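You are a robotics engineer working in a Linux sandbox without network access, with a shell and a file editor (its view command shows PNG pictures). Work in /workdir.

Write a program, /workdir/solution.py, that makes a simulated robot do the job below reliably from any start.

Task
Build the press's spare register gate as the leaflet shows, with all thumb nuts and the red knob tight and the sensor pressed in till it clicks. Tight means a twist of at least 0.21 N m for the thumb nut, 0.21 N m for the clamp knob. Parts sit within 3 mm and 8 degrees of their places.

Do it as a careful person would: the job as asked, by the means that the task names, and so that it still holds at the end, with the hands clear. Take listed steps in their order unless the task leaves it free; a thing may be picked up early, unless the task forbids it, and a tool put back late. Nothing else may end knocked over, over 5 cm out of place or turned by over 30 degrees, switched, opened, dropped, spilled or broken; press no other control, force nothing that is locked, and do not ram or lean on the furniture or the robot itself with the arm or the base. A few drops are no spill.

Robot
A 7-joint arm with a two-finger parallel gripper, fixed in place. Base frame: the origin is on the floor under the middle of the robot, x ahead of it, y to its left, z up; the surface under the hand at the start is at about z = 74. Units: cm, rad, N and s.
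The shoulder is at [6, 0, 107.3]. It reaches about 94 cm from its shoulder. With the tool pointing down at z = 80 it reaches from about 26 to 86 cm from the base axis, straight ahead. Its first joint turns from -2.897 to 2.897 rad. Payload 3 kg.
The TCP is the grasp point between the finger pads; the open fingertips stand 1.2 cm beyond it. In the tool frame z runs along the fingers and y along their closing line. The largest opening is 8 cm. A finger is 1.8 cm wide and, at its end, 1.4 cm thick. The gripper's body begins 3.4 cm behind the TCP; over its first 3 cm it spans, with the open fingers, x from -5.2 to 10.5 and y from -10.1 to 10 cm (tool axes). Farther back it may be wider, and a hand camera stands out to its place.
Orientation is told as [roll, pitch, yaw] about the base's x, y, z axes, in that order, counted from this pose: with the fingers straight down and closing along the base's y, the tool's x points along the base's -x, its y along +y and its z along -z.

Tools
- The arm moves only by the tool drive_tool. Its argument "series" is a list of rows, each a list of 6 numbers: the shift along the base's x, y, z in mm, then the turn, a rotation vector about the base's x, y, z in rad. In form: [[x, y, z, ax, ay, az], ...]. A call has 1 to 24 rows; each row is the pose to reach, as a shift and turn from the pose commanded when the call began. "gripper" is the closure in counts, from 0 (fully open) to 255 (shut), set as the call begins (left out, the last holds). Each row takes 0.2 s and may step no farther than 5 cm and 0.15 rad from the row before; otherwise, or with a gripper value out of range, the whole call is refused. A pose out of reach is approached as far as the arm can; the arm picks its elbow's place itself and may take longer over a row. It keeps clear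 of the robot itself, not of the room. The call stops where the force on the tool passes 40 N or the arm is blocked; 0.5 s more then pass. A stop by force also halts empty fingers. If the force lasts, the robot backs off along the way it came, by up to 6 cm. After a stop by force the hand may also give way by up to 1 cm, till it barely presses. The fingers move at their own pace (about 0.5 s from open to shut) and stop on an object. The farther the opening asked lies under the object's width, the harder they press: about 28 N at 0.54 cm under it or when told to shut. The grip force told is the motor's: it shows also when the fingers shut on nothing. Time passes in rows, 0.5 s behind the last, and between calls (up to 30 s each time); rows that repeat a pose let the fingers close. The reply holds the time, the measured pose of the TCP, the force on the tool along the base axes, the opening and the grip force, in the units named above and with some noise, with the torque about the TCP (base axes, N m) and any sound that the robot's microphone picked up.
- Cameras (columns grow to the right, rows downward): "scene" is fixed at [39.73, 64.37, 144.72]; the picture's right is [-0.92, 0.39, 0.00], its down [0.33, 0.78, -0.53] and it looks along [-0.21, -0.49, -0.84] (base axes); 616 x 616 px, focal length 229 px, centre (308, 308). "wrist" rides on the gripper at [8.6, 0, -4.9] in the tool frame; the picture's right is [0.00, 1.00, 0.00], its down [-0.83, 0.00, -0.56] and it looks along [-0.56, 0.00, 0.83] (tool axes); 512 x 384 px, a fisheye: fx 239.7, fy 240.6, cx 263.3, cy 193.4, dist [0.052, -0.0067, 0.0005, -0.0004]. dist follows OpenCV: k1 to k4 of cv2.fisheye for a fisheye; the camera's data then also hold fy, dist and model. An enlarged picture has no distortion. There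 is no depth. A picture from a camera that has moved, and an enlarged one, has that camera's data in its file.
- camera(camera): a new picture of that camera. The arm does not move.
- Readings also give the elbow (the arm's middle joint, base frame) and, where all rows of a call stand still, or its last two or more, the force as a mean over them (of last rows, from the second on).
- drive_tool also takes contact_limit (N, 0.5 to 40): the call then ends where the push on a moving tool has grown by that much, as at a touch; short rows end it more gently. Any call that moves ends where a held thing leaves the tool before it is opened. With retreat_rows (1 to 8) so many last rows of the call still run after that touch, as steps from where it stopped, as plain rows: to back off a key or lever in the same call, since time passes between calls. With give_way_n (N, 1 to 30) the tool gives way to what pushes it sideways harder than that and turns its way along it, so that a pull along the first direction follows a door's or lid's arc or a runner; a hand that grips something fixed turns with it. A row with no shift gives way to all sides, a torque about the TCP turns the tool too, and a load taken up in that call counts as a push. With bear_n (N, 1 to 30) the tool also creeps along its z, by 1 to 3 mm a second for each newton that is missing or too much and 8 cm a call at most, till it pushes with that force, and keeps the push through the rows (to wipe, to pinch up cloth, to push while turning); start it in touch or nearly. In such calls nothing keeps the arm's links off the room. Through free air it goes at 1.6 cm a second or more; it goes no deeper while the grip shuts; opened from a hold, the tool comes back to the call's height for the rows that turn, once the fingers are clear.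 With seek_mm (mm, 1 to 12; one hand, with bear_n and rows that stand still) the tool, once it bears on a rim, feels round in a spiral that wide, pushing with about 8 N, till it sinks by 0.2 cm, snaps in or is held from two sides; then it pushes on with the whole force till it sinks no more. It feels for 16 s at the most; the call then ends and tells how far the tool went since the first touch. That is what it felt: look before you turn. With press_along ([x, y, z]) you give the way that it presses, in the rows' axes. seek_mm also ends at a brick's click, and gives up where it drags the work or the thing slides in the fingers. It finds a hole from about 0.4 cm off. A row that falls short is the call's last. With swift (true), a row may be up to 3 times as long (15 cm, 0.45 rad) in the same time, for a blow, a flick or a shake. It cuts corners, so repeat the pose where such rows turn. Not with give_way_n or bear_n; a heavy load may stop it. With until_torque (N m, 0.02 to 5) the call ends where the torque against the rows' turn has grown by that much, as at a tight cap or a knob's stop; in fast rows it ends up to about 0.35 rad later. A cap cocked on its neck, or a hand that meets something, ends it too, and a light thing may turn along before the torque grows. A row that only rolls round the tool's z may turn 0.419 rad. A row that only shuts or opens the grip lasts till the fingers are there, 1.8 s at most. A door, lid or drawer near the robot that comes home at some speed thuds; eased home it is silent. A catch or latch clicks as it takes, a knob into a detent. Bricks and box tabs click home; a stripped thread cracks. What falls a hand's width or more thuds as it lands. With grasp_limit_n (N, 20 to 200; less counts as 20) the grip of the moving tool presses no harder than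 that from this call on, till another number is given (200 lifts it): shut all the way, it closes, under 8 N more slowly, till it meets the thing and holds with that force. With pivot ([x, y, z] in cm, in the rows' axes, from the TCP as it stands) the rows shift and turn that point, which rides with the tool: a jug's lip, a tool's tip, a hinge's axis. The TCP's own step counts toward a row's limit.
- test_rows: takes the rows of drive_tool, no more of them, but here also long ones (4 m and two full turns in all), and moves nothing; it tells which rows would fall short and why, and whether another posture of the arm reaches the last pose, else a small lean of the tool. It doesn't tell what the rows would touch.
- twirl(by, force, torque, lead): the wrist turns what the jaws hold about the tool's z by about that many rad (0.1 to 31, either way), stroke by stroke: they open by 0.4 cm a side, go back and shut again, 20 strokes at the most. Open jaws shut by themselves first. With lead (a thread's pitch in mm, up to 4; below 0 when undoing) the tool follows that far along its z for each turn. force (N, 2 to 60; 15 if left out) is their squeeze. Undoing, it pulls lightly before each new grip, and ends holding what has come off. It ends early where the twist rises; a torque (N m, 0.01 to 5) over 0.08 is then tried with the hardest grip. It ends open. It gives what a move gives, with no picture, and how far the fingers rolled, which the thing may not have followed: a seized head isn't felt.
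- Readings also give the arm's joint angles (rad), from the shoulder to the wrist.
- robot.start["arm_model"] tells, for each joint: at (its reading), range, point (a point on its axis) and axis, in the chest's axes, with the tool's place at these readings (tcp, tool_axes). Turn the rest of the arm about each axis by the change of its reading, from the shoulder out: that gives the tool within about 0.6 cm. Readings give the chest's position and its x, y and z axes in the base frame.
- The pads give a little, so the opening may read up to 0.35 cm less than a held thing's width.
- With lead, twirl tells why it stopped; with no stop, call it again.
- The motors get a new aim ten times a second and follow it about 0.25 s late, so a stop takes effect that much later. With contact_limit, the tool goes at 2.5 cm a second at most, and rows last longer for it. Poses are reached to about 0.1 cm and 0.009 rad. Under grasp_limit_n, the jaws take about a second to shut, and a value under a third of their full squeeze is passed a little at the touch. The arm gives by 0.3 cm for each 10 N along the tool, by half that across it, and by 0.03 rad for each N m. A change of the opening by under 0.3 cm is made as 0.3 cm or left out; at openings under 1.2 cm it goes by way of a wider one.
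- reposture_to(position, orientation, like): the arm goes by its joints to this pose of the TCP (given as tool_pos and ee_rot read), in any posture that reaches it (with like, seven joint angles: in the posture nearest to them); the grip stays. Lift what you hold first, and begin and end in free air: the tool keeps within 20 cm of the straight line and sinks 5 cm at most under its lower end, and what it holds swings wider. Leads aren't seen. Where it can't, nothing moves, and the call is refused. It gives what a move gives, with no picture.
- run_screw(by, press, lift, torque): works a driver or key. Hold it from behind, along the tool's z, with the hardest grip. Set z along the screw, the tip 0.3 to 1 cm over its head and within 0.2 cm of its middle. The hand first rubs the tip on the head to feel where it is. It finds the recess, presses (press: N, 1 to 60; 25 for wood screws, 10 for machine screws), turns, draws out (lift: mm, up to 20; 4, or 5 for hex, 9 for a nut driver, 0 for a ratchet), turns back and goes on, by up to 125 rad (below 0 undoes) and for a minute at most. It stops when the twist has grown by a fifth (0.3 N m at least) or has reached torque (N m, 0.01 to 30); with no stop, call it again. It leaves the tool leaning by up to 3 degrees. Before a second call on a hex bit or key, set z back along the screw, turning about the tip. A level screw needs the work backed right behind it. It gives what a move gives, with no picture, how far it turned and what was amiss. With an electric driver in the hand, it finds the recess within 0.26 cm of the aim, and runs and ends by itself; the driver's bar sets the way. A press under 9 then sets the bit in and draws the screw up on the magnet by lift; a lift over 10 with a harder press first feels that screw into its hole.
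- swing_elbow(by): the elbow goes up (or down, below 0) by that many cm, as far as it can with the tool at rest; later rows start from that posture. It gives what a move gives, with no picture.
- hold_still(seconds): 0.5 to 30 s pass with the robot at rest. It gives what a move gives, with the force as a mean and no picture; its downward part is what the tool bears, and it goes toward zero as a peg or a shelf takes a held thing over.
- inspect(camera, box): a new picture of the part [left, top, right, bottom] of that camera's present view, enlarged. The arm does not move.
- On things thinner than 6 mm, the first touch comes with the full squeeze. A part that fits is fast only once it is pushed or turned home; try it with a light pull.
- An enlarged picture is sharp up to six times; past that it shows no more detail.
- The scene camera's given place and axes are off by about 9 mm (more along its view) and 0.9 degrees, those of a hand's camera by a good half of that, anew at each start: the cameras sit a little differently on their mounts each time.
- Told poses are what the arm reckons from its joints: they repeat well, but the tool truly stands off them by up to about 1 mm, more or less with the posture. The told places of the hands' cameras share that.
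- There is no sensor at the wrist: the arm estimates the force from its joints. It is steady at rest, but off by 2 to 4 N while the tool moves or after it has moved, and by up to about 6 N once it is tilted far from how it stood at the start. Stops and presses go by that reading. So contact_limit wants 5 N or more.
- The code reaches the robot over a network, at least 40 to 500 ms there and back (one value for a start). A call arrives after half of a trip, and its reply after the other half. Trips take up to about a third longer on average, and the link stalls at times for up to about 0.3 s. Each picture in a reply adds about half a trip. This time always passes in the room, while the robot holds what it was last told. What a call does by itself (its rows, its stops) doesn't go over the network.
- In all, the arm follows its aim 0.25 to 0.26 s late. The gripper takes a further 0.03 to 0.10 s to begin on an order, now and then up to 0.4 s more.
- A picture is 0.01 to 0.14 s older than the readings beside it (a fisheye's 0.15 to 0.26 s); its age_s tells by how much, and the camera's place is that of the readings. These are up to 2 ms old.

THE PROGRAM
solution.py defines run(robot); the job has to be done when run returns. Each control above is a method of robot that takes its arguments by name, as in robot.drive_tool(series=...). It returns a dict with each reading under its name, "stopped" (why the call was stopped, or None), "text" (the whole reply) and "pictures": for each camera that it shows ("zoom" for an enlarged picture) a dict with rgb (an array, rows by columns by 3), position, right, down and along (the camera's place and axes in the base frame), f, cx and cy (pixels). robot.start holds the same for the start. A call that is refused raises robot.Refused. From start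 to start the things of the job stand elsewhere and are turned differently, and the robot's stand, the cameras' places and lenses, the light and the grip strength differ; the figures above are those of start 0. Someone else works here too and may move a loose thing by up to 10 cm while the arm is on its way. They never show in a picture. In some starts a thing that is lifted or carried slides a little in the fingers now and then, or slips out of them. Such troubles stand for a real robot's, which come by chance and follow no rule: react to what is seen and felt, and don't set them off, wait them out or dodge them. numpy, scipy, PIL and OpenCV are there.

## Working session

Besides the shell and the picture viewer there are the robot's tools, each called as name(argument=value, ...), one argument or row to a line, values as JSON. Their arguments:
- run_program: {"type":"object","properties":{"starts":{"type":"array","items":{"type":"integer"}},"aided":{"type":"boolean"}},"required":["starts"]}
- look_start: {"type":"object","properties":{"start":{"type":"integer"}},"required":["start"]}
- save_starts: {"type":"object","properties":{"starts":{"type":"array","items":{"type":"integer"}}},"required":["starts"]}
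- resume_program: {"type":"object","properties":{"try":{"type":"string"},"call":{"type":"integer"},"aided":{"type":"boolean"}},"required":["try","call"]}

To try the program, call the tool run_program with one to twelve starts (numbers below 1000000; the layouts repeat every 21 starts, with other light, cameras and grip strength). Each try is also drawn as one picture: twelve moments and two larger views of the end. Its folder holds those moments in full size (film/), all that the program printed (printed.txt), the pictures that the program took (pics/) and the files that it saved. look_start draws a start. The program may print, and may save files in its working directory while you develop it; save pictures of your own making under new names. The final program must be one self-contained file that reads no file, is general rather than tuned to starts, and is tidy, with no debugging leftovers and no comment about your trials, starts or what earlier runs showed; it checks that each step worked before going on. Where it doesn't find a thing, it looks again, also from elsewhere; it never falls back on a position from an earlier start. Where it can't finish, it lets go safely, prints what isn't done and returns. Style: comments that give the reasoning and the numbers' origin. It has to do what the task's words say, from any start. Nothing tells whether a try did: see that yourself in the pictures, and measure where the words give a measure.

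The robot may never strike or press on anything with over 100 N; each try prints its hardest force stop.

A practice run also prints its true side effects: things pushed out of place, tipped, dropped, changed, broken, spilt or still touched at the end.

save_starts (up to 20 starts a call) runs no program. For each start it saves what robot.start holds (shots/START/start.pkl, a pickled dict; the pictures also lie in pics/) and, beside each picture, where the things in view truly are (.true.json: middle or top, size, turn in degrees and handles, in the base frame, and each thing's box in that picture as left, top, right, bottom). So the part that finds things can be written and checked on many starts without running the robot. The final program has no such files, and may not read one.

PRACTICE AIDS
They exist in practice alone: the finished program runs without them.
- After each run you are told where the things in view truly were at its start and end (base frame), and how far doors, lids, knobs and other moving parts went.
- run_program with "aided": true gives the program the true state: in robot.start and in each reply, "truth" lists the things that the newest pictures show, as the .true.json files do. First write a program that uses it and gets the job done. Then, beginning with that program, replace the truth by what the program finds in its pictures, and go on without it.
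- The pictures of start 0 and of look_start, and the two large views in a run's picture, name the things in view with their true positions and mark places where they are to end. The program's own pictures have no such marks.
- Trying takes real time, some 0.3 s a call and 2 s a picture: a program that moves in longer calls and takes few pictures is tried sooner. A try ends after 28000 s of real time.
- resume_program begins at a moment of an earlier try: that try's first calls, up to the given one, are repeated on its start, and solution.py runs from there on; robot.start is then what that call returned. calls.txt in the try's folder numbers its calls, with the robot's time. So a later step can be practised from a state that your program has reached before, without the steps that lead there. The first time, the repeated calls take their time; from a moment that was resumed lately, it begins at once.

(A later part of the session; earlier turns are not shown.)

```bash
cd /workdir; cat src/25_models.py src/27_seats.py
```

```text
# ---------------------------------------------------------------- the things of the job
# All sizes were measured by fitting these outlines to enlarged pictures from several sides.
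# The gate's frame: origin on the bench midway between the towers, x from the feed table
# (front) to the rear table, y to the left.
SIDES = (1, -1)


def span(side, a, b):
    return sorted((side * a, side * b))


def tower_top(s):
    """The T-shaped opening: a 1.8 cm pocket for the block and a 1.3 cm slot for the shafts."""
    half = [(0.65, 9.5), (0.65, 10.0), (0.9, 10.0), (0.9, 11.8)]
    path = [(x, s * y, 7.2) for x, y in half] + [(-x, s * y, 7.2) for x, y in half[::-1]]
    return list(zip(path, path[1:]))


BASE = Shape(
    boxes=[(-12.5, 9.1, -15, 15, 0, 0.6), (-12.5, -3.1, -14, 14, 0.6, 3.6), (3.5, 9.1, -14, 14, 0.6, 2.0)]
    + [(-1.5, 1.5, *span(s, 9.5, 14), 0.6, 7.2) for s in SIDES],
    rods=[(-10.3, -11.4, 0.3, 3.6, 6.3), (-5.9, -11.4, 0.28, 3.6, 5.0),
          (-9.5, 11.4, 0.28, 3.6, 4.9), (-6.7, 11.4, 0.28, 3.6, 4.9)]
    + [r for s in SIDES for r in ((6.7, s * 10.8, 0.3, 2.0, 4.6), (0, s * 13.1, 0.7, 7.2, 10.9),
                                  (0, s * 13.1, 0.3, 10.9, 13.3))],
    lines=[((-12.5, y, 3.6), (-3.1, y, 3.6)) for y in (-6.2, -3.8, 3.8, 6.2)] + tower_top(1) + tower_top(-1),
    hidden=[(-2.9, -0.5, *span(s, 15, 17.4), 0, 0.75) for s in SIDES])


UPRIGHT, FLIPPED, ON_SIDE, ON_END = np.eye(4), turn(x=np.pi), turn(x=np.pi / 2), turn(y=np.pi / 2)


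class Kind:
    """A sort of thing: its shape, its colour and the ways it can rest.

    colour is the mean and the spread of its tones against the bench's (see Picture.tones).
    spins is how often it looks the same in a turn about its own z; 0 stands for round.
    """

    def __init__(self, name, shape, colour, spins, rests=(UPRIGHT,)):
        self.name, self.shape, self.spins = name, shape, spins
        self.colour = np.array(colour, float).reshape(2, 3)
        self.cores = [Shape(boxes=[box]) for box in shape.boxes] or [Shape(rods=shape.rods[:1])]    # of that colour
        self.rests = []                 # each with its middle over the origin and its foot at z = 0
        for rest in rests:
            pts = apply(rest, shape.skin(0.5))
            self.rests.append(shift(*-(pts.min(0) + pts.max(0))[:2] / 2, -pts[:, 2].min()) @ rest)

    def yaws(self, rest, step):
        """The turns about the vertical that look different in that rest, `step` cm apart at its ends."""
        if abs(rest[2, 2]) > 0.9:
            period = 2 * np.pi / self.spins if self.spins else 0
        else:
            period = 2 * np.pi if self in (SENSOR, BLOCK, LEAFLET) else np.pi
        n = max(1, int(np.ceil(period * self.shape.size / step)))
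        return np.arange(n) * period / n

    def likeness(self, tones):
        return np.exp(-0.5 * (((tones - self.colour[0]) / self.colour[1]) ** 4).sum(-1))


STEEL = (0.2, -0.03, -0.13, 1.0, 0.16, 0.07)
WOOD = (0.0, -0.72, -0.05, 0.8, 0.28, 0.1)
SLOTS = (-6, -2, 2, 6)
ROLLER = Shape(rods=[(0, 0, 1.2, -8, 8), (0, 0, 0.6, 8, 11.6), (0, 0, 0.6, -11.6, -8)])

BAR = Kind("head stop bar", Shape(
    boxes=[(-12.4, 12.4, -1.4, 1.4, 0, 1.4)], rings=[(s * 10.8, 0, 1.4, 0.44) for s in SIDES],
    lines=[l for x in SLOTS for l in rectangle(x - 1.04, x + 1.04, -0.44, 0.44, 1.4)]), STEEL, 2, (UPRIGHT, ON_SIDE))
FINGER = Kind("stop finger", Shape(boxes=[(-1, 1, -0.4, 0.4, 0, 4)]), (-1.1, -0.4, -0.08, 0.65, 0.65, 0.15), 2,
              (UPRIGHT, ON_SIDE, ON_END))         # black, but its sides mirror the wood
NUT = Kind("thumb nut", Shape(rods=[(0, 0, 1.3, 0, 1.55)], rings=[(0, 0, 1.55, 0.45)]),
           (-0.6, -0.03, -0.13, 1.3, 0.2, 0.08), 0, (UPRIGHT, ON_SIDE))
DRIVE = Kind("drive roller", ROLLER, (-0.15, -1.42, -0.03, 0.7, 0.35, 0.15), 0, (ON_END,))
PINCH = Kind("pinch roller", ROLLER, (-1.0, -0.06, -0.12, 0.6, 0.25, 0.1), 0, (ON_END,))
BLOCK = Kind("bearing block", Shape(boxes=[(-0.82, 0.82, -0.82, 0.82, 0, 3.3)], rods=[(0, 0, 0.24, 3.3, 4.5)]),
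             (0, -0.45, 0.02, 0.9, 0.28, 0.15), 4, (UPRIGHT, ON_SIDE))
SPRING = Kind("pinch spring", Shape(rods=[(0, 0, 0.8, 0, 2.0)], rings=[(0, 0, 2.0, 0.39)]),
              (-0.3, 0.8, -0.17, 0.9, 0.5, 0.15), 0, (UPRIGHT, ON_SIDE))
BRIDGE = Kind("bridge bar", Shape(
    boxes=[(-14.6, 14.6, -1.2, 1.2, 0, 1.2), (-1.35, 1.35, 1.2, 5.2, 0, 1.2)],
    rings=[(s * 13.1, 0, 1.2, 0.46) for s in SIDES] + [(0, 3.8, 1.2, 0.68)]), (0.2, -1.05, 0.17, 0.8, 0.45, 0.15), 1)
SENSOR = Kind("sheet sensor", Shape(rods=[(0, 0, 1.1, 3.0, 5.55), (0, 0, 0.6, 0, 3.0)]),
              (0, -1.5, 0.35, 0.8, 0.55, 0.25), 0, (ON_END, FLIPPED))
PAD = Kind("jogger pad", Shape(boxes=[(-2.5, 2.5, -0.9, 0.9, 0, 2.2)], rings=[(s * 1.4, 0, 2.2, 0.35) for s in SIDES]),
           STEEL, 2, (UPRIGHT, ON_SIDE, ON_END))
GUIDE = Kind("side guide", Shape(boxes=[(-3.8, 3.8, -1.2, 1.2, 0, 1.4)], rings=[(s * 2.2, 0, 1.4, 0.38) for s in SIDES]),
             STEEL, 2, (UPRIGHT, ON_SIDE))
KNOB = Kind("clamp knob", Shape(rods=[(0, 0, 1.55, 0, 1.55)], rings=[(0, 0, 1.55, 0.38)]),
            (-0.3, -1.0, -0.5, 0.9, 0.45, 0.22), 0, (UPRIGHT, ON_SIDE))

RACK = Kind("rack", Shape(
    boxes=[(-11, 11, -5, 5, 0, 1.8)], rings=[(-7, 2.8, 1.8, 0.67)],
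    lines=[l for x in (2.8, 8.4) for l in rectangle(x - 0.93, x + 0.93, 1.87, 3.73, 1.8)]), WOOD, 1)
RACK_SEATS = [shift(x, -2.8, 0.6) for x in (-8.4, -2.8, 2.8, 8.4)]
CRADLE = Kind("cradle", Shape(
    boxes=[(-11, 11, -5, 5, 0, 0.6)]
    + [(*span(s, 9.6, 11), *y, 0.6, 3.0) for s in SIDES for y in ((-5, -3.65), (-2.35, 2.35), (3.65, 5))]), WOOD, 2)
CRADLE.cores = CRADLE.cores[:1]
for roller in DRIVE, PINCH:
    roller.rests.insert(0, shift(z=2.6) @ ON_END)       # in the cradle's notches
# An A3 board that leans back at 60 degrees, its lower edge 0.7 cm over the bench.
LEAFLET = Kind("leaflet", Shape(boxes=[(0, 29.7, -21, 21, -0.4, 0)], slack=0.8), (0.4, -0.12, -0.1, 0.6, 0.16, 0.07), 1)
LEAFLET.rests = [shift(z=0.7) @ turn(y=-np.pi / 3)]
LEAFLET.cores = [Shape(boxes=[(0, 4, -21, 21, -0.4, 0)])]    # seen from above, only its foot lies where it seems to
STAND = Kind("stand", Shape(boxes=[(0, 20, -21.3, 21.3, -1, 0.4)], slack=0.3), STEEL, 1)      # the plate under it
GATE = Kind("base", BASE, STEEL, 1)
FIXTURES = (GATE, RACK, CRADLE)



# ---------------------------------------------------------------- the hand, in the tool's frame
# From the task's figures, and from side views in the scene camera.
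DOWN = np.diag([-1.0, 1, -1, 1])        # the tool's pose at zero roll, pitch and yaw
CAMERA = shift(8.6, 0, -4.9)            # its axes: right, down, along
CAMERA[:3, :3] = np.array([(0, 1, 0), (-0.8267, 0, -0.5627), (-0.5627, 0, 0.8267)]).T
PALM = [(-2.1, 2.1, -10.2, 10.2, -5.5, -3.4), (-3.0, 3.0, -10.4, 10.4, -11, -5.5), (-5.2, -2.5, -2, 2, -8.4, -4.5),
        (7.2, 11.1, -1.7, 1.7, -8.3, -4.7), (3, 8, -0.6, 0.6, -10, -7)]          # the last two: camera and bracket
WRIST = Shape(boxes=[(-6, 8, -9, 9, -15.5, -10)], rods=[(0, 0, 14, -28, -15.5)])


def finger_boxes(opening):
    h = opening / 2
    return [box for s in SIDES for box in ((-0.9, 0.9, *span(s, h, h + 1.45), -0.7, 1.2),
                                           (-1.0, 1.0, *span(s, h + 0.6, h + 2.1), -1.4, -0.7),
                                           (-1.05, 1.05, *span(s, h + 1.2, h + 2.75), -3.4, -1.4))]


@functools.cache
def hand_shape(opening):
    """As much of the hand as its camera can see."""
    return Shape(hidden=finger_boxes(opening) + PALM[:1], slack=0.15)


@functools.cache
def hand_points(opening):
    """Points on the hand, close enough that no stud fits between those that come near one."""
    palm = Shape(boxes=PALM)
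    near = palm.skin(0.55)
    return np.vstack([Shape(boxes=finger_boxes(opening)).skin(0.5), near[near[:, 2] > -6.2] + (0, 0, 0.2),
                      palm.skin(1.6), WRIST.skin(4.0)])


# ---------------------------------------------------------------- the leaflet's steps
# Each seat: its name, the part, the seat of what carries it (None for the base), the part's pose
# on that, and how far over its seat the part can first touch a stud or a rim.
Seat = collections.namedtuple("Seat", "name kind on pose entry")
ACROSS = turn(z=np.pi / 2)
SIDE_NAMES = ((1, "left"), (-1, "right"))
SEATS = (
    [Seat("head stop bar", BAR, None, shift(6.7, 0, 2.0) @ ACROSS, 2.6)]
    + [Seat(f"{name} bar nut", NUT, None, shift(6.7, s * 10.8, 3.4), 1.2) for s, name in SIDE_NAMES]
    + [Seat(f"stop finger {k + 1}", FINGER, "head stop bar", shift(x), 1.4) for k, x in enumerate(SLOTS)]
    + [Seat("drive roller", DRIVE, None, shift(z=2.4) @ ON_SIDE, 5.4),
       Seat("pinch roller", PINCH, None, shift(z=4.8) @ ON_SIDE, 3.0)]
    + [Seat(f"{name} block", BLOCK, None, shift(0, s * 10.9, 5.4), 1.8) for s, name in SIDE_NAMES]
    + [Seat(f"{name} spring", SPRING, f"{name} block", shift(z=3.3), 1.2) for _, name in SIDE_NAMES]
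    + [Seat("bridge bar", BRIDGE, None, shift(z=10.9) @ ACROSS, 2.4)]
    + [Seat(f"{name} bridge nut", NUT, None, shift(0, s * 13.1, 12.1), 1.2) for s, name in SIDE_NAMES]
    + [Seat("sheet sensor", SENSOR, "bridge bar", shift(0, 3.8, -1.8), 3.0),
       Seat("jogger pad", PAD, None, shift(-8.1, 11.4, 3.6), 1.3),
       Seat("side guide", GUIDE, None, shift(-8.1, -11.4, 3.6), 2.7),
       Seat("clamp knob", KNOB, None, shift(-10.3, -11.4, 5.0), 1.3)])
SCREWED = (NUT, KNOB)
COUNTS = collections.Counter(seat.kind for seat in SEATS)
```

```bash
cd /workdir; cat src/30_vision.py src/35_calib.py
```

```text
# ---------------------------------------------------------------- pictures
class Picture:
    """A picture with its camera.  `mount` is the error of the told camera pose, in its own axes."""

    def __init__(self, data, mount):
        self.rgb = data["rgb"]
        self.height, self.width = self.rgb.shape[:2]
        self.told = shift(*data["position"])
        self.told[:3, :3] = Rotation.from_matrix(np.c_[data["right"], data["down"], data["along"]]).as_matrix()
        self.f = np.array([data["f"], data.get("fy", data["f"])])
        self.centre = np.array([data["cx"], data["cy"]]) - 0.5
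        self.dist = data["dist"] if data.get("model") == "fisheye" else None
        self.set_mount(mount)
        # The root evens out the grain between light and dark areas.
        self.soft = cv2.GaussianBlur(np.sqrt(self.rgb.astype(np.float32)), (0, 0), 0.8)
        self.grain = np.median(norm(self.soft[::3, 1:] - self.soft[::3, :-1], axis=2))
        self.hand = []                  # (shape, pose) of the fingers
        self.maps = {}

    def set_mount(self, mount):
        self.pose = self.told @ mount
        self.eye = self.pose[:3, 3]

    def project(self, pts, pose=None):
        q = apply(inv(self.pose if pose is None else pose), pts)
        if self.dist is None:
            return q[..., :2] / np.maximum(q[..., 2:], 1e-3) * self.f + self.centre
        return fisheye(q, self.dist) * self.f + self.centre

    def inside(self, px, margin=0):
        ok = ((px >= margin) & (px <= np.array([self.width, self.height]) - 1 - margin)).all(-1)
        if self.dist is not None:
            ok &= norm(px - self.centre, axis=-1) < LENS_RADIUS
        return ok

    def sample(self, image, px):
        px = px.astype(np.float32)
        return cv2.remap(image, px[..., 0], px[..., 1], cv2.INTER_LINEAR, borderMode=cv2.BORDER_REPLICATE)

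    def ground(self, px, height):
        """Where the ray through a pixel meets that height."""
        xy = (np.asarray(px, float) - self.centre) / self.f
        if self.dist is not None:
            xy = cv2.fisheye.undistortPoints(xy.reshape(1, 1, 2), np.eye(3), np.array(self.dist)).ravel()
        ray = self.pose[:3, :3] @ (*xy, 1)
        return self.eye + ray * (height - self.eye[2]) / min(ray[2], -1e-3)

    def scale(self, point):
        """Pixels per cm at that point."""
        return self.f[0] / norm(point - self.eye)


def fisheye(q, k):
    r = np.maximum(np.hypot(q[..., 0], q[..., 1]), 1e-9)
    a = np.arctan2(r, q[..., 2])
    return q[..., :2] * (a * (1 + k[0] * a ** 2 + k[1] * a ** 4 + k[2] * a ** 6 + k[3] * a ** 8) / r)[..., None]


def tones(soft):
    """Log brightness, blueness and greenness: light and colour cast only add constants to these."""
    r, g, b = np.moveaxis(2 * np.log(soft + 0.7), -1, 0)
    return np.stack([(r + g + b) / 3, b - r, g - (r + b) / 2], -1)


# ---------------------------------------------------------------- fitting outlines to edges
def in_sight(pic, pts, blockers, margin=4):
    """Which of the points are in the picture and behind nothing."""
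    keep = pic.inside(pic.project(pts), margin) & (apply(inv(pic.pose), pts)[:, 2] > 1)
    rays = pts - pic.eye
    rays /= norm(rays, axis=1, keepdims=True)
    for shape, pose in list(blockers) + pic.hand:
        near = keep & (norm(np.cross(rays, apply(pose, shape.middle) - pic.eye), axis=1) < shape.size / 2 + 0.5)
        if near.any():
            back = inv(pose)
            keep[near] = ~shape.hides(apply(back, pts[near]), apply(back, pic.eye), shape.slack)
    return keep


def visible_outline(pic, shape, pose, blockers, step):
    """The outline's points and tangents (own frame) that this picture can show."""
    pts, tans = shape.outline(apply(inv(pose), pic.eye), step)
    keep = in_sight(pic, apply(pose, pts), blockers)
    return pts[keep], tans[keep]


def normals(pic, pose, pts, tans):
    px = pic.project(apply(pose, pts))
    along = pic.project(apply(pose, pts + 0.01 * tans)) - px
    along /= norm(along, axis=1, keepdims=True) + 1e-9
    return px, along, np.c_[-along[:, 1], along[:, 0]]


def nearest_edges(pic, px, along, across, window):
    """For each point, the offset (px) and weight of the best edge across the outline."""
    pitch = max(0.5, window / 16)
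    steps = np.arange(-window - 2 * pitch, window + 2.01 * pitch, pitch)
    rays = px[:, None] + across[:, None] * steps[:, None]
    before, after = (pic.sample(pic.soft, rays + s * along[:, None]) + pic.sample(pic.soft, rays + 3 * s * along[:, None])
                     for s in SIDES)
    profile = (before + after) / 4
    slope = norm(profile[:, 2:] - profile[:, :-2], axis=2) / (2 * pitch)
    askew = norm(before - after, axis=2)[:, 2:-2] / 8          # the slope along the outline
    a, b, c, steps = slope[:, :-2], slope[:, 1:-1], slope[:, 2:], steps[2:-2]
    peak = (b >= a) & (b > c) & (b > max(0.12, 1.5 * pic.grain)) & (b > 2 * askew)
    merit = np.where(peak, np.minimum(b, 0.8) * np.exp(-1.4 * (steps / window) ** 2), 0)
    k = merit.argmax(1)
    a, b, c = (v[np.arange(len(k)), k] for v in (a, b, c))
    offset = steps[k] + 0.5 * pitch * (a - c) / np.minimum(a - 2 * b + c, -1e-6)
    return offset, np.where(merit.max(1) > 0, np.minimum(b / 0.6, 1), 0)


def fit(shape, pose, pics, sigma, windows, blockers=(), axes=None):
    """Moves a shape till its outline lies on the pictures' edges.

    sigma is the doubt in the given pose: shifts and turns about the shape's middle in `axes`
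    (the robot's if None).  windows are the search widths in cm, one for each round.
    Returns the pose and the share of the outline that lies on an edge.
    """
    frame = np.eye(4) if axes is None else axes.copy()
    frame[:3, 3] = apply(pose, shape.middle)
    local = inv(frame) @ pose
    sigma = np.maximum(sigma, 1e-5)
    x, support = np.zeros(6), 0.0
    for width in windows:
        now = frame @ nudge(x) @ local
        rows = []
        for pic in pics:
            scale = pic.scale(frame[:3, 3])
            pts, tans = visible_outline(pic, shape, now, blockers, max(4 / scale, shape.size / 150))
            if len(pts) < 6:
                continue
            px, along, across = normals(pic, now, pts, tans)
            window = max(2.5, width * scale)
            offset, weight = nearest_edges(pic, px, along, across, window)
            slopes = [((pic.project(apply(frame @ nudge(x + d) @ local, pts)) - px) * across).sum(1) / 1e-4
                      for d in 1e-4 * np.eye(6)]
            # An edge is placed to about half a pixel, and never better than its bevel of 0.15 mm.
            noise = np.hypot(0.5, 0.015 * scale)
            rows.append(np.c_[np.array(slopes).T / noise, offset / noise, weight,
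                              np.full(len(pts), max(1.2, window / noise / 3))])
        if not rows:
            return pose, 0.0
        rows = np.vstack(rows)
        J, offset, weight, spread = rows[:, :6], rows[:, 6], rows[:, 7], rows[:, 8]
        step = np.zeros(6)
        for _ in range(6):
            # Neighbours on one edge err alike, so ten of them count as one measurement.
            w = 0.1 * weight / (1 + ((offset - J @ step) / spread) ** 2) ** 2
            step = np.linalg.solve(J.T @ (J * w[:, None]) + np.diag(sigma ** -2.0), J.T @ (w * offset) - x / sigma ** 2)
        x = x + step
        support = np.mean(np.minimum(2 * weight, 1) * (np.abs(offset - J @ step) < 2.5))
    return frame @ nudge(x) @ local, support


def edge_maps(pic, shrink):
    """Edge strength for eight directions in the picture made smaller, spread by a pixel."""
    if shrink not in pic.maps:
        small = cv2.resize(pic.soft, None, fx=1 / shrink, fy=1 / shrink, interpolation=cv2.INTER_AREA)
        gx, gy = (cv2.Sobel(small, -1, *d, scale=1 / 8) for d in ((1, 0), (0, 1)))
        power = [norm(gx * np.cos(a) + gy * np.sin(a), axis=2) for a in np.arange(8) * np.pi / 8]
        clear = [np.tanh(np.maximum(power[k] - 1.5 * power[(k + 4) % 8] - 0.05, 0) / 0.4) for k in range(8)]
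        pic.maps[shrink] = np.array([cv2.GaussianBlur(c, (0, 0), 0.6) for c in clear], np.float32)
    return pic.maps[shrink]


def search(shape, poses, pic, reach, blockers=(), cell=0.12):
    """Slides the outline of each pose over the picture, up to `reach` cm; the best come first."""
    middle = apply(poses[0], shape.middle)
    scale = pic.scale(middle)
    shrink = max(1, int(round(scale * cell)))
    r = int(np.ceil(reach * scale / shrink))
    maps = np.pad(edge_maps(pic, shrink), ((0, 0), (r + 1, r + 1), (r + 1, r + 1)))
    found = []
    for pose in poses:
        pts, tans = visible_outline(pic, shape, pose, blockers, shape.size / 22)
        if len(pts) < 12:
            continue
        px, _, across = normals(pic, pose, pts, tans)
        way = np.round(np.arctan2(across[:, 1], across[:, 0]) / (np.pi / 8)).astype(int) % 8
        at = np.round((px + 0.5) / shrink - 0.5).astype(int) + 1
        votes = sum(maps[k, v:v + 2 * r + 1, u:u + 2 * r + 1] for k, (u, v) in zip(way, at))
        v, u = np.unravel_index(votes.argmax(), votes.shape)
        moved = pic.ground(pic.project(apply(pose, shape.middle)) + shrink * np.array([u - r, v - r]),
                           apply(pose, shape.middle)[2])
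        found.append((votes[v, u] / (len(pts) + 10), shift(*(moved - apply(pose, shape.middle))) @ pose))
    return sorted(found, key=lambda f: -f[0])


# ---------------------------------------------------------------- the base and the camera's mount
FLAT = np.array([1, 1, 0.05, 0.002, 0.002, 0.1])      # doubt in the pose of a thing that lies on a known top


def spot_base(pic):
    """Rough poses of the base from the two blue belts on its feed table, the likeliest first."""
    cell = 0.5
    xs, ys = (np.arange(c - 60, c + 60, cell) for c in pic.eye[:2])
    px = pic.project(np.stack(np.broadcast_arrays(xs[None], ys[:, None], BENCH + 3.6), -1))
    seen = pic.inside(px)
    top = tones(pic.sample(pic.soft, px))[..., 1:]
    blue, green = np.moveaxis(np.where(seen[..., None], top, np.median(top[seen], 0)).astype(np.float32), -1, 0)
    k = np.arange(-32, 33) * cell
    found = []
    for yaw in np.radians(np.arange(0, 360, 6)):
        x = k[None] * np.cos(yaw) + k[:, None] * np.sin(yaw) - 7.8
        y = np.abs(k[:, None] * np.cos(yaw) - k[None] * np.sin(yaw))
        grey = (x > -12.3) & (x < 6) & (y < np.where(x < -3.3, 12, 8))
        belt = grey & (x < -3.1) & (y > 3.8) & (y < 6.2)
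        share = belt.sum() / grey.sum()
        mean = (grey / grey.sum()).astype(np.float32)
        contrast = cv2.filter2D(blue, -1, (belt / belt.sum() - mean).astype(np.float32))
        spread = sum(cv2.filter2D(c * c, -1, mean) - cv2.filter2D(c, -1, mean) ** 2 for c in (blue, green))
        match = contrast * np.sqrt(share / (1 - share) / (np.maximum(spread, 0) + 0.03 ** 2))
        i, j = np.unravel_index(match.argmax(), match.shape)
        found.append((match[i, j], shift(xs[j], ys[i], BENCH) @ turn(z=yaw) @ shift(x=7.8)))
    found.sort(key=lambda f: -f[0])
    fits = [fit(BASE, pose, [pic], FLAT, (1.0, 0.7, 0.5, 0.3)) for match, pose in found[:8] if match > 0.5]
    return sorted(fits, key=lambda f: -f[1])


def calibrate(pics, base):
    """The error of the camera's mount, and the base's pose, from pictures with the hand turned differently.

    The base stands still, so whatever makes it seem to move from picture to picture is the mount's error.
    Returns the mount, the base's pose and the remaining misfit in pixels.
    """
    def misfit(x):
        pose = base @ nudge(x[6:])
        out = [(pic.project(apply(pose, pts), pic.told @ nudge(x[:6])) - px).ravel() * 3 / np.sqrt(len(pts))
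               for pic, pts, px in views]
        # The mount's stated error, a level base, and the bench's height to the arm's accuracy.
        return np.concatenate(out + [x[:3] / 0.6, x[3:6] / 0.012, x[9:11] / 0.002, [(pose[2, 3] - BENCH) / 0.1]])

    x = np.zeros(12)
    for first in (True, False, False):          # each round starts the outlines nearer to their edges
        views = []
        for pic in pics:
            pic.set_mount(nudge(x[:6]))
            starts = [base @ nudge(x[6:])]
            if first:
                turned = [base @ turn(z=a) for a in np.radians((-3, -1.5, 0, 1.5, 3))]
                starts = [pose for _, pose in search(BASE, turned, pic, 3.0, cell=0.2)[:2]]
            fits = [fit(BASE, pose, [pic], np.array([1, 1, 1, 0.02, 0.02, 0.03]), (0.6, 0.4, 0.3, 0.2, 0.1, 0.1))
                    for pose in starts]
            pose, support = max(fits, key=lambda f: f[1], default=(None, 0))
            if support > 0.5:
                pts = visible_outline(pic, BASE, pose, (), 1.5)[0]
                views.append((pic, pts, pic.project(apply(pose, pts))))
        if len(views) < len(pics) - 1:
            return np.eye(4), base, np.inf
        best = least_squares(misfit, x, x_scale=[1, 1, 1, 0.03, 0.03, 0.03] * 2)
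        x = best.x
    for pic in pics:
        pic.set_mount(nudge(x[:6]))
    return nudge(x[:6]), base @ nudge(x[6:]), np.sqrt(2 * best.cost / len(views)) / 3
```

```bash
cd /workdir; cat src/40_scene.py src/50_arm.py
```

```text
# ---------------------------------------------------------------- what lies where
class Thing:
    def __init__(self, kind, pose):
        self.kind, self.shape, self.pose = kind, kind.shape, pose
        self.seated = False             # built into the gate

    @property
    def middle(self):
        return apply(self.pose, self.shape.middle)


class TopView:
    """The bench from straight above, pieced together from the steepest picture of each spot."""
    CELL = 0.25

    def __init__(self, pics, low, high, level):
        self.xs, self.ys = (np.arange(a, b, self.CELL) for a, b in zip(low, high))
        self.grid = np.stack(np.broadcast_arrays(self.xs[None], self.ys[:, None], level), -1)
        self.tones = np.full(self.grid.shape, 9.0, np.float32)          # like nothing
        self.source = np.full(self.grid.shape[:2], -1)
        self.pics = pics
        best = np.zeros(self.grid.shape[:2])
        for k, pic in enumerate(pics):
            steep = (pic.eye[2] - level) / norm(self.grid - pic.eye, axis=2)
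            use = steep > np.maximum(best, 0.4)
            use[use] = in_sight(pic, self.grid[use], (), 1)
            self.tones[use] = tones(pic.sample(pic.soft, pic.project(self.grid)))[use]
            best[use], self.source[use] = steep[use], k

    def on_bench(self, bench_tone):
        """The cells within the outline of all that is bench-coloured."""
        green = (np.abs(self.tones - bench_tone) < (0.8, 0.12, 0.05)).all(-1).astype(np.uint8)
        green = cv2.findNonZero(cv2.erode(green, np.ones((5, 5))))
        out = np.zeros(self.source.shape, np.uint8)
        if green is not None:
            cv2.fillConvexPoly(out, cv2.convexHull(green), 1)
        return out

    def covered(self, thing):
        """The cells in which that thing shows."""
        out = np.zeros(self.source.shape, bool)
        near = norm(self.grid - thing.middle, axis=2) < thing.shape.size + 1
        back = inv(thing.pose)
        for k, pic in enumerate(self.pics):
            use = near & (self.source == k)
            if use.any():
                below = self.grid[use] + (self.grid[use] - pic.eye) * 0.1
                out[use] = thing.shape.hides(apply(back, below), apply(back, pic.eye), 0.1)
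        return out

    def peaks(self, like, where, kind, rest, yaws, count):
        """The places and turns at which the kind's footprint covers its colour best."""
        n = int((kind.shape.size / 2 + 1.5) / self.CELL)
        k = np.arange(-n, n + 1) * self.CELL
        under = np.stack(np.broadcast_arrays(k[None], k[:, None], -1.0), -1).reshape(-1, 3)
        under, above = apply(inv(rest), under), apply(inv(rest), (0, 0, 1e4))
        inner, outer = (np.any([solid.hides(under, above, grow) for solid in kind.cores], 0) for grow in (0, 0.8))
        rim = outer & ~inner
        stamp = (inner / inner.sum() - 0.85 * rim / rim.sum()).reshape(len(k), -1).astype(np.float32)
        best, turns = np.full(like.shape, -1.0), np.zeros(like.shape)
        for yaw in yaws:
            turned = cv2.warpAffine(stamp, cv2.getRotationMatrix2D((n, n), -np.degrees(yaw), 1), stamp.shape)
            match = cv2.filter2D(like, -1, turned, borderType=cv2.BORDER_CONSTANT)
            turns[match > best] = yaw
            best = np.maximum(best, match)
        best *= where
        found = []
        while len(found) < count and best.max() > 0.08:
            i, j = np.unravel_index(best.argmax(), best.shape)
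            found.append((self.xs[j], self.ys[i], turns[i, j]))
            best[np.hypot(self.xs[None] - self.xs[j], self.ys[:, None] - self.ys[i]) < 1.5 + 0.08 * kind.shape.size] = 0
        return found


class Scene:
    """All that is known to be on the bench."""

    def __init__(self, base, pics):
        self.base = Thing(GATE, base)
        self.things = [self.base]
        self.bench = base[2, 3]
        self.clutter = np.zeros((0, 3))         # points on things that are no part of the job
        self.spots = np.zeros((0, 3))           # where a thing might be set down
        # Round the base most of the ground is bare, and greener than anything that lies on it.
        view = TopView(pics, base[:2, 3] - 30, base[:2, 3] + 30, self.bench)
        ground = view.tones[(view.source >= 0) & ~view.covered(self.base)]
        self.bench_tone = np.median(ground[ground[:, 2] > np.percentile(ground[:, 2], 85) - 0.04], 0)

    def of(self, kind):
        return [t for t in self.things if t.kind is kind]

    def blockers(self, *but):
        return [(t.shape, t.pose) for t in self.things if t not in but]

    def level(self, x, y):
        """The height of what a thing would rest on there."""
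        z = np.arange(0.05, 8, 0.1)
        column = np.c_[x + 0 * z, y + 0 * z, self.bench + z]
        inside = sum(t.shape.distance(apply(inv(t.pose), column)) < 0
                     for t in self.things if t.kind in FIXTURES)
        return self.bench + (z[inside > 0].max() + 0.05 if inside.any() else 0)

    def colour_match(self, kind, pose, pics, blockers):
        """How much of the thing shows in its colour; of several boxes, the worst counts."""
        shares = []
        for solid in kind.cores:
            pts = solid.skin(max(0.4, solid.size / 25))
            inner = apply(pose, pts + 0.25 * (solid.middle - pts))
            samples = [np.zeros(3)]
            for pic in pics:
                seen = in_sight(pic, apply(pose, pts), blockers) & ~kind.shape.hides(pts, apply(inv(pose), pic.eye))
                if seen.any():
                    shades = tones(pic.sample(pic.soft, pic.project(inner[seen])[None]))[0]
                    samples.append(kind.likeness(shades - self.bench_tone))
            shares.append(np.concatenate(samples).mean())
        return min(shares)

    def locate(self, kind, pose, pics, reach, blockers, swing=0.0, sigma=FLAT):
        """The best pose within `reach` and `swing` of the given one, and its merit from 0 to 1."""
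        pts = apply(pose, kind.shape.skin(max(1.0, kind.shape.size / 10)))
        seen = np.array([in_sight(pic, pts, blockers) for pic in pics])
        shown = seen.sum(1) * np.sqrt([pic.scale(pts.mean(0)) for pic in pics])
        pics = [pics[k] for k in np.argsort(shown)[::-1][:4] if shown[k] > 0.3 * max(shown)]
        if not pics:
            return pose, 0.0
        middle = shift(*apply(pose, kind.shape.middle))
        steps = int(swing * kind.shape.size / 0.5)
        turns = [middle @ turn(z=a) @ inv(middle) @ pose for a in np.linspace(-swing, swing, 2 * steps + 1) * (steps > 0)]
        fits = [fit(kind.shape, start, pics, sigma, (0.35, 0.2, 0.1, 0.1), blockers)
                for _, start in search(kind.shape, turns, pics[0], reach, blockers)[:2]]
        pose, support = max(fits, key=lambda f: f[1], default=(pose, 0.0))
        colour = self.colour_match(kind, pose, pics, blockers)
        return pose, support * min(1, colour / 0.55) * min(1, seen.any(0).mean() / 0.5)

    def find(self, kind, view, count, rests, but=()):
        """Up to `count` things of that kind that are not yet known, as (merit, pose), the best first."""
        others = [t for t in self.things if t not in but]
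        like = kind.likeness(view.tones - self.bench_tone).astype(np.float32)
        for thing in others:
            # Something may lie on the base, the rack or the cradle; where it has their colour, it comes last.
            alike = min(1, 3 * kind.likeness(thing.kind.colour[0])) if thing.kind in FIXTURES else np.inf
            like[view.covered(thing)] *= max(0, 1 - 0.75 * alike)
        found, where = [], view.on_bench(self.bench_tone)
        for rest in rests:
            yaws = kind.yaws(rest, 1.5)
            swing = 0.0 if len(yaws) == 1 else yaws[1] * (2 if kind.shape.size < 8 else 1)
            if kind is LEAFLET:         # it faces the worker, as the base does; the floor's edges do not
                yaws = yaws[np.abs(wrap(yaws - yaw_of(self.base.pose))) < 0.7]
            for x, y, yaw in view.peaks(like, where, kind, rest, yaws, count + 4):
                level = self.level(x, y) if kind.shape.size < 10 else self.bench
                for way in (0, np.pi) if kind is RACK else (0,):
                    pose, merit = self.locate(kind, shift(x, y, level) @ turn(z=yaw + way) @ rest, view.pics, 1.5,
                                              self.blockers(*but), swing)
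                    found.append((merit, pose))
        best = []
        for merit, pose in sorted(found, key=lambda f: -f[0]):
            skin = apply(pose, np.vstack([kind.shape.skin(0.5), kind.cores[0].middle]))
            taken = self.blockers(*but) + [(kind.shape, p) for _, p in best]
            if merit > 0.3 and all(s.distance(apply(inv(p), skin)).min() > -0.35 for s, p in taken):
                best.append((merit, pose))
        return best[:count]

    def add(self, kind, pose, pics):
        """Notes a thing, and what belongs with it."""
        self.things.append(Thing(kind, pose))
        if kind is LEAFLET:
            self.things.append(Thing(STAND, pose @ inv(kind.rests[0])))
        if kind is RACK:
            fingers = [self.locate(FINGER, pose @ seat, pics, 0.4, self.blockers()) for seat in RACK_SEATS]
            self.things += [Thing(FINGER, finger) for finger, merit in fingers if merit > 0.2]
        if kind is PINCH and not self.of(CRADLE):
            under = shift(*pose[:2, 3], self.bench) @ turn(z=np.arctan2(pose[1, 2], pose[0, 2]))
            tries = [self.locate(CRADLE, under @ shift(y=3 * s), pics, 0.3, self.blockers()) for s in SIDES]
            self.things.append(Thing(CRADLE, max(tries, key=lambda t: t[1])[0]))

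    def map_clutter(self, view):
        """Notes what is neither bench nor a known thing, and takes it to be 1 cm high."""
        known = np.any([view.covered(t) for t in self.things], 0).astype(np.uint8)
        odd = (view.on_bench(self.bench_tone) > 0) & (np.abs(view.tones - self.bench_tone) > (1.2, 0.2, 0.09)).any(-1)
        odd &= (view.source >= 0) & (cv2.dilate(known, np.ones((7, 7))) == 0)
        stale = ((self.clutter[:, :2] > view.grid[0, 0, :2]) & (self.clutter[:, :2] < view.grid[-1, -1, :2])).all(1)
        self.clutter = np.vstack([self.clutter[~stale], view.grid[cv2.erode(odd.astype(np.uint8), np.ones((2, 2))) > 0]])

    def map_bench(self, view):
        """Notes spots, 2 cm apart, that lie at least 4 cm inside the bench's edge."""
        inland = cv2.erode(view.on_bench(self.bench_tone), np.ones((33, 33)), borderValue=0)
        self.spots = view.grid[::8, ::8][inland[::8, ::8] > 0] * (1, 1, 0) + (0, 0, self.bench)


class Relief:
    """The heights of all that is on the bench round a point.  What clears it can always rise straight up."""
    CELLS = 400

    def __init__(self, scene, centre, cell, margins, but=()):
        self.cell, self.margins = cell, margins
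        self.low = centre[:2] - cell * self.CELLS / 2
        heights = np.full((self.CELLS, self.CELLS), scene.bench, np.float32)
        near = [t for t in scene.things if t not in but and norm(t.middle - centre) < t.shape.size / 2 + 0.7 * cell * self.CELLS]
        for pts in [apply(t.pose, t.shape.skin(cell)) for t in near]:
            np.maximum.at(heights, self.cells(pts), pts[:, 2])
        for dx, dy in itertools.product((0, 0.12), repeat=2):
            np.maximum.at(heights, self.cells(scene.clutter + (dx, dy, 0)), scene.clutter[:, 2])
        heights = cv2.morphologyEx(heights, cv2.MORPH_CLOSE, np.ones((3, 3)))
        heights[[0, -1]] = heights[:, [0, -1]] = scene.bench        # what lay outside has piled up on the border
        self.widened = []
        for n in np.round(np.array(margins) / cell).astype(int):
            k = np.arange(-n, n + 1)
            self.widened.append(cv2.dilate(heights, (np.hypot(k[None], k[:, None]) < n + 0.5).astype(np.uint8)))

    def cells(self, pts):
        ij = np.clip(((pts[..., :2] - self.low) / self.cell).astype(int), 0, self.CELLS - 1)
        return ij[..., 0], ij[..., 1]

    def gaps(self, poses, pts):
        """For each margin and pose: the least height of the points over the relief widened by that margin."""
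        world = pts @ poses[:, :3, :3].transpose(0, 2, 1) + poses[:, None, :3, 3]
        cells = self.cells(world)
        return np.array([(world[..., 2] - heights[cells]).min(1) for heights in self.widened])


# ---------------------------------------------------------------- the arm
class Trouble(Exception):
    """A step did not work out."""


def polar(T):
    """A tool pose as bearing, radius, height, yaw against the bearing, and lean (two numbers).

    Paths that are straight in these keep off the robot and inside the range of its last joint,
    which allows a yaw of -2.08 to 3.65 against the bearing.
    """
    upright = T @ DOWN
    axis = np.cross((0, 0, 1), upright[:3, 2])
    lean = axis * np.arctan2(norm(axis), upright[2, 2]) / max(norm(axis), 1e-9)
    yaw = yaw_of(turn(*-lean) @ upright)
    bearing = np.arctan2(T[1, 3], T[0, 3] - SHOULDER[0])
    return np.array([bearing, norm(T[:2, 3] - SHOULDER[:2]), T[2, 3], wrap(yaw - bearing - 0.785) + 0.785,
                     *apply(turn(z=-yaw), lean)[:2]])


def unpolar(v):
    bearing, radius, z, yaw, *lean = v
    return (shift(SHOULDER[0] + radius * np.cos(bearing), radius * np.sin(bearing), z)
            @ turn(z=bearing + yaw) @ turn(*lean) @ DOWN)


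def between(A, B):
    """The shift and the turn, both in the robot's axes, that take pose A to pose B."""
    return np.r_[B[:3, 3] - A[:3, 3], rotvec(B @ inv(A))]


def moved(T, v):
    return shift(*(T[:3, 3] + v[:3])) @ turn(*v[3:6]) @ shift(*-T[:3, 3]) @ T


def line(A, B, step, angle=0.12):
    """Poses from A (left out) straight to B, at most `step` and `angle` apart."""
    v = between(A, B)
    n = int(max(1, np.ceil(norm(v[:3]) / step), np.ceil(norm(v[3:]) / angle)))
    return [moved(A, v * k / n) for k in range(1, n + 1)]


class Arm:
    def __init__(self, robot):
        self.robot = robot
        model = robot.start["arm_model"]
        chest = np.array(robot.start["chest position"])
        self.at, self.limits = np.array(model["at"]), np.array(model["range"])
        self.points, self.axes = np.array(model["point"]) + chest, np.array([unit(a) for a in model["axis"]])
        self.read(robot.start)
        self.home = self.tool           # the tool's pose at the readings self.at
        self.aim, self.trust = self.tool, 0
        self.mount = np.eye(4)

    def read(self, reply):
        self.tool = shift(*reply["tool_pos"])
        self.tool[:3, :3] = Rotation.from_euler("xyz", reply["ee_rot"]).as_matrix() @ DOWN[:3, :3]
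        self.opening = reply["gripper_width"]
        self.force = np.array(reply["ft_force"])
        self.joints = np.array(reply["joint angles"])
        self.stopped, self.text = reply["stopped"], reply["text"]

    def call(self, tool, **arguments):
        """A call after which the commanded pose is only known to be near the measured one."""
        self.read(getattr(self.robot, tool)(**arguments))
        self.aim, self.trust = self.tool, 0

    def follow(self, poses, **options):
        """Drives through the poses, one row each; tells whether it got to the end.

        Rows count from the commanded pose, which is not told.  The measured pose scatters
        round it by half a millimetre, so a running mean of the difference keeps track of it.
        """
        poses = line(self.aim, poses[0], 4.5) + list(poses[1:])
        for k in range(0, len(poses), 24):
            rows = [between(self.aim, T) * (10, 10, 10, 1, 1, 1) for T in poses[k:k + 24]]
            self.read(self.robot.drive_tool(series=np.round(rows, 5).tolist(), **options))
            last = poses[k:k + 24][-1]
            off = between(last, self.tool)
            if self.stopped or norm(off[:3]) > 0.2 or norm(off[3:]) > 0.02:
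                self.trust = 0
            self.trust = min(self.trust + 1, 4)
            self.aim = moved(last, off / self.trust)
            if self.stopped or norm(off[:3]) > 2.5:
                self.trust = 0
                return False
        return True

    def glide(self, goal, step=1.5, rest=0, **options):
        """A straight move; `rest` rows at its end let the arm come to a stand."""
        return self.follow(line(self.aim, goal, step) + [goal] * rest, **options)

    def rise(self, by, step=1.0, **options):
        return self.glide(shift(z=by) @ self.aim, step, **options)

    def set_opening(self, opening):
        """The opening falls evenly from 8 cm at 0 counts to none at 255."""
        counts = int(np.clip(255 * (1 - opening / 8.05), 0, 255))
        self.read(self.robot.drive_tool(series=[[0.0] * 6] * 2, gripper=counts))

    def slack(self, poses):
        """How far (rad) the joints stay from their limits at each pose; below zero out of reach."""
        v = np.array([polar(T) for T in poses])
        q = np.c_[v[:, 0], np.tile((0.4, 0, 1.7, 0, 1.04), (len(v), 1)), -v[:, 3]]
        for _ in range(16):
            R, t, columns = np.tile(np.eye(3), (len(q), 1, 1)), np.zeros((len(q), 3)), []
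            for point, axis, angle in zip(self.points, self.axes, (q - self.at).T):
                columns.append((R @ axis, R @ point + t))
                R = R @ Rotation.from_rotvec(np.outer(angle, axis)).as_matrix()
                t = columns[-1][1] - R @ point
            tcp = R @ self.home[:3, 3] + t
            # A radian counts as 30 cm.
            J = np.stack([np.c_[np.cross(a, tcp - p) / 30, a] for a, p in columns], -1)
            error = np.c_[(poses[:, :3, 3] - tcp) / 30,
                          Rotation.from_matrix(poses[:, :3, :3] @ (R @ self.home[:3, :3]).transpose(0, 2, 1)).as_rotvec()]
            Jt = J.transpose(0, 2, 1)
            step = (Jt @ np.linalg.solve(J @ Jt + 0.003 * np.eye(6), error[..., None]))[..., 0]
            q = q + step / np.maximum(1, np.abs(step).max(1, keepdims=True) / 0.5)
        limits = self.limits.copy()
        limits[3, 0] = 0.5              # the elbow is straight at 0.47, and the arm is at its longest
        return np.where(norm(error, axis=1) < 0.01, np.minimum(q - limits[:, 0], limits[:, 1] - q).min(1), -1.0)

    def picture(self, point=None, radius=None):
        """A wrist picture enlarged round that point, or as wide as an enlarged one can be."""
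        centre, half = np.array([263.0, 192.0]), 190
        if point is not None:
            q = apply(inv(self.tool @ CAMERA @ self.mount), point)
            half = int(np.clip(240 * radius / norm(q), 45, 190))
            centre = np.clip(fisheye(q, LENS) * 240 + centre, half, np.array([512, 384]) - half)
        box = [int(c + s * half) for s in (-1, 1) for c in centre]
        return self.develop(self.robot.inspect(camera="wrist", box=box)["pictures"]["zoom"])

    def develop(self, data):
        pic = Picture(data, self.mount)
        pic.hand = [(hand_shape(round(self.opening, 1)), self.tool)]
        return pic
```

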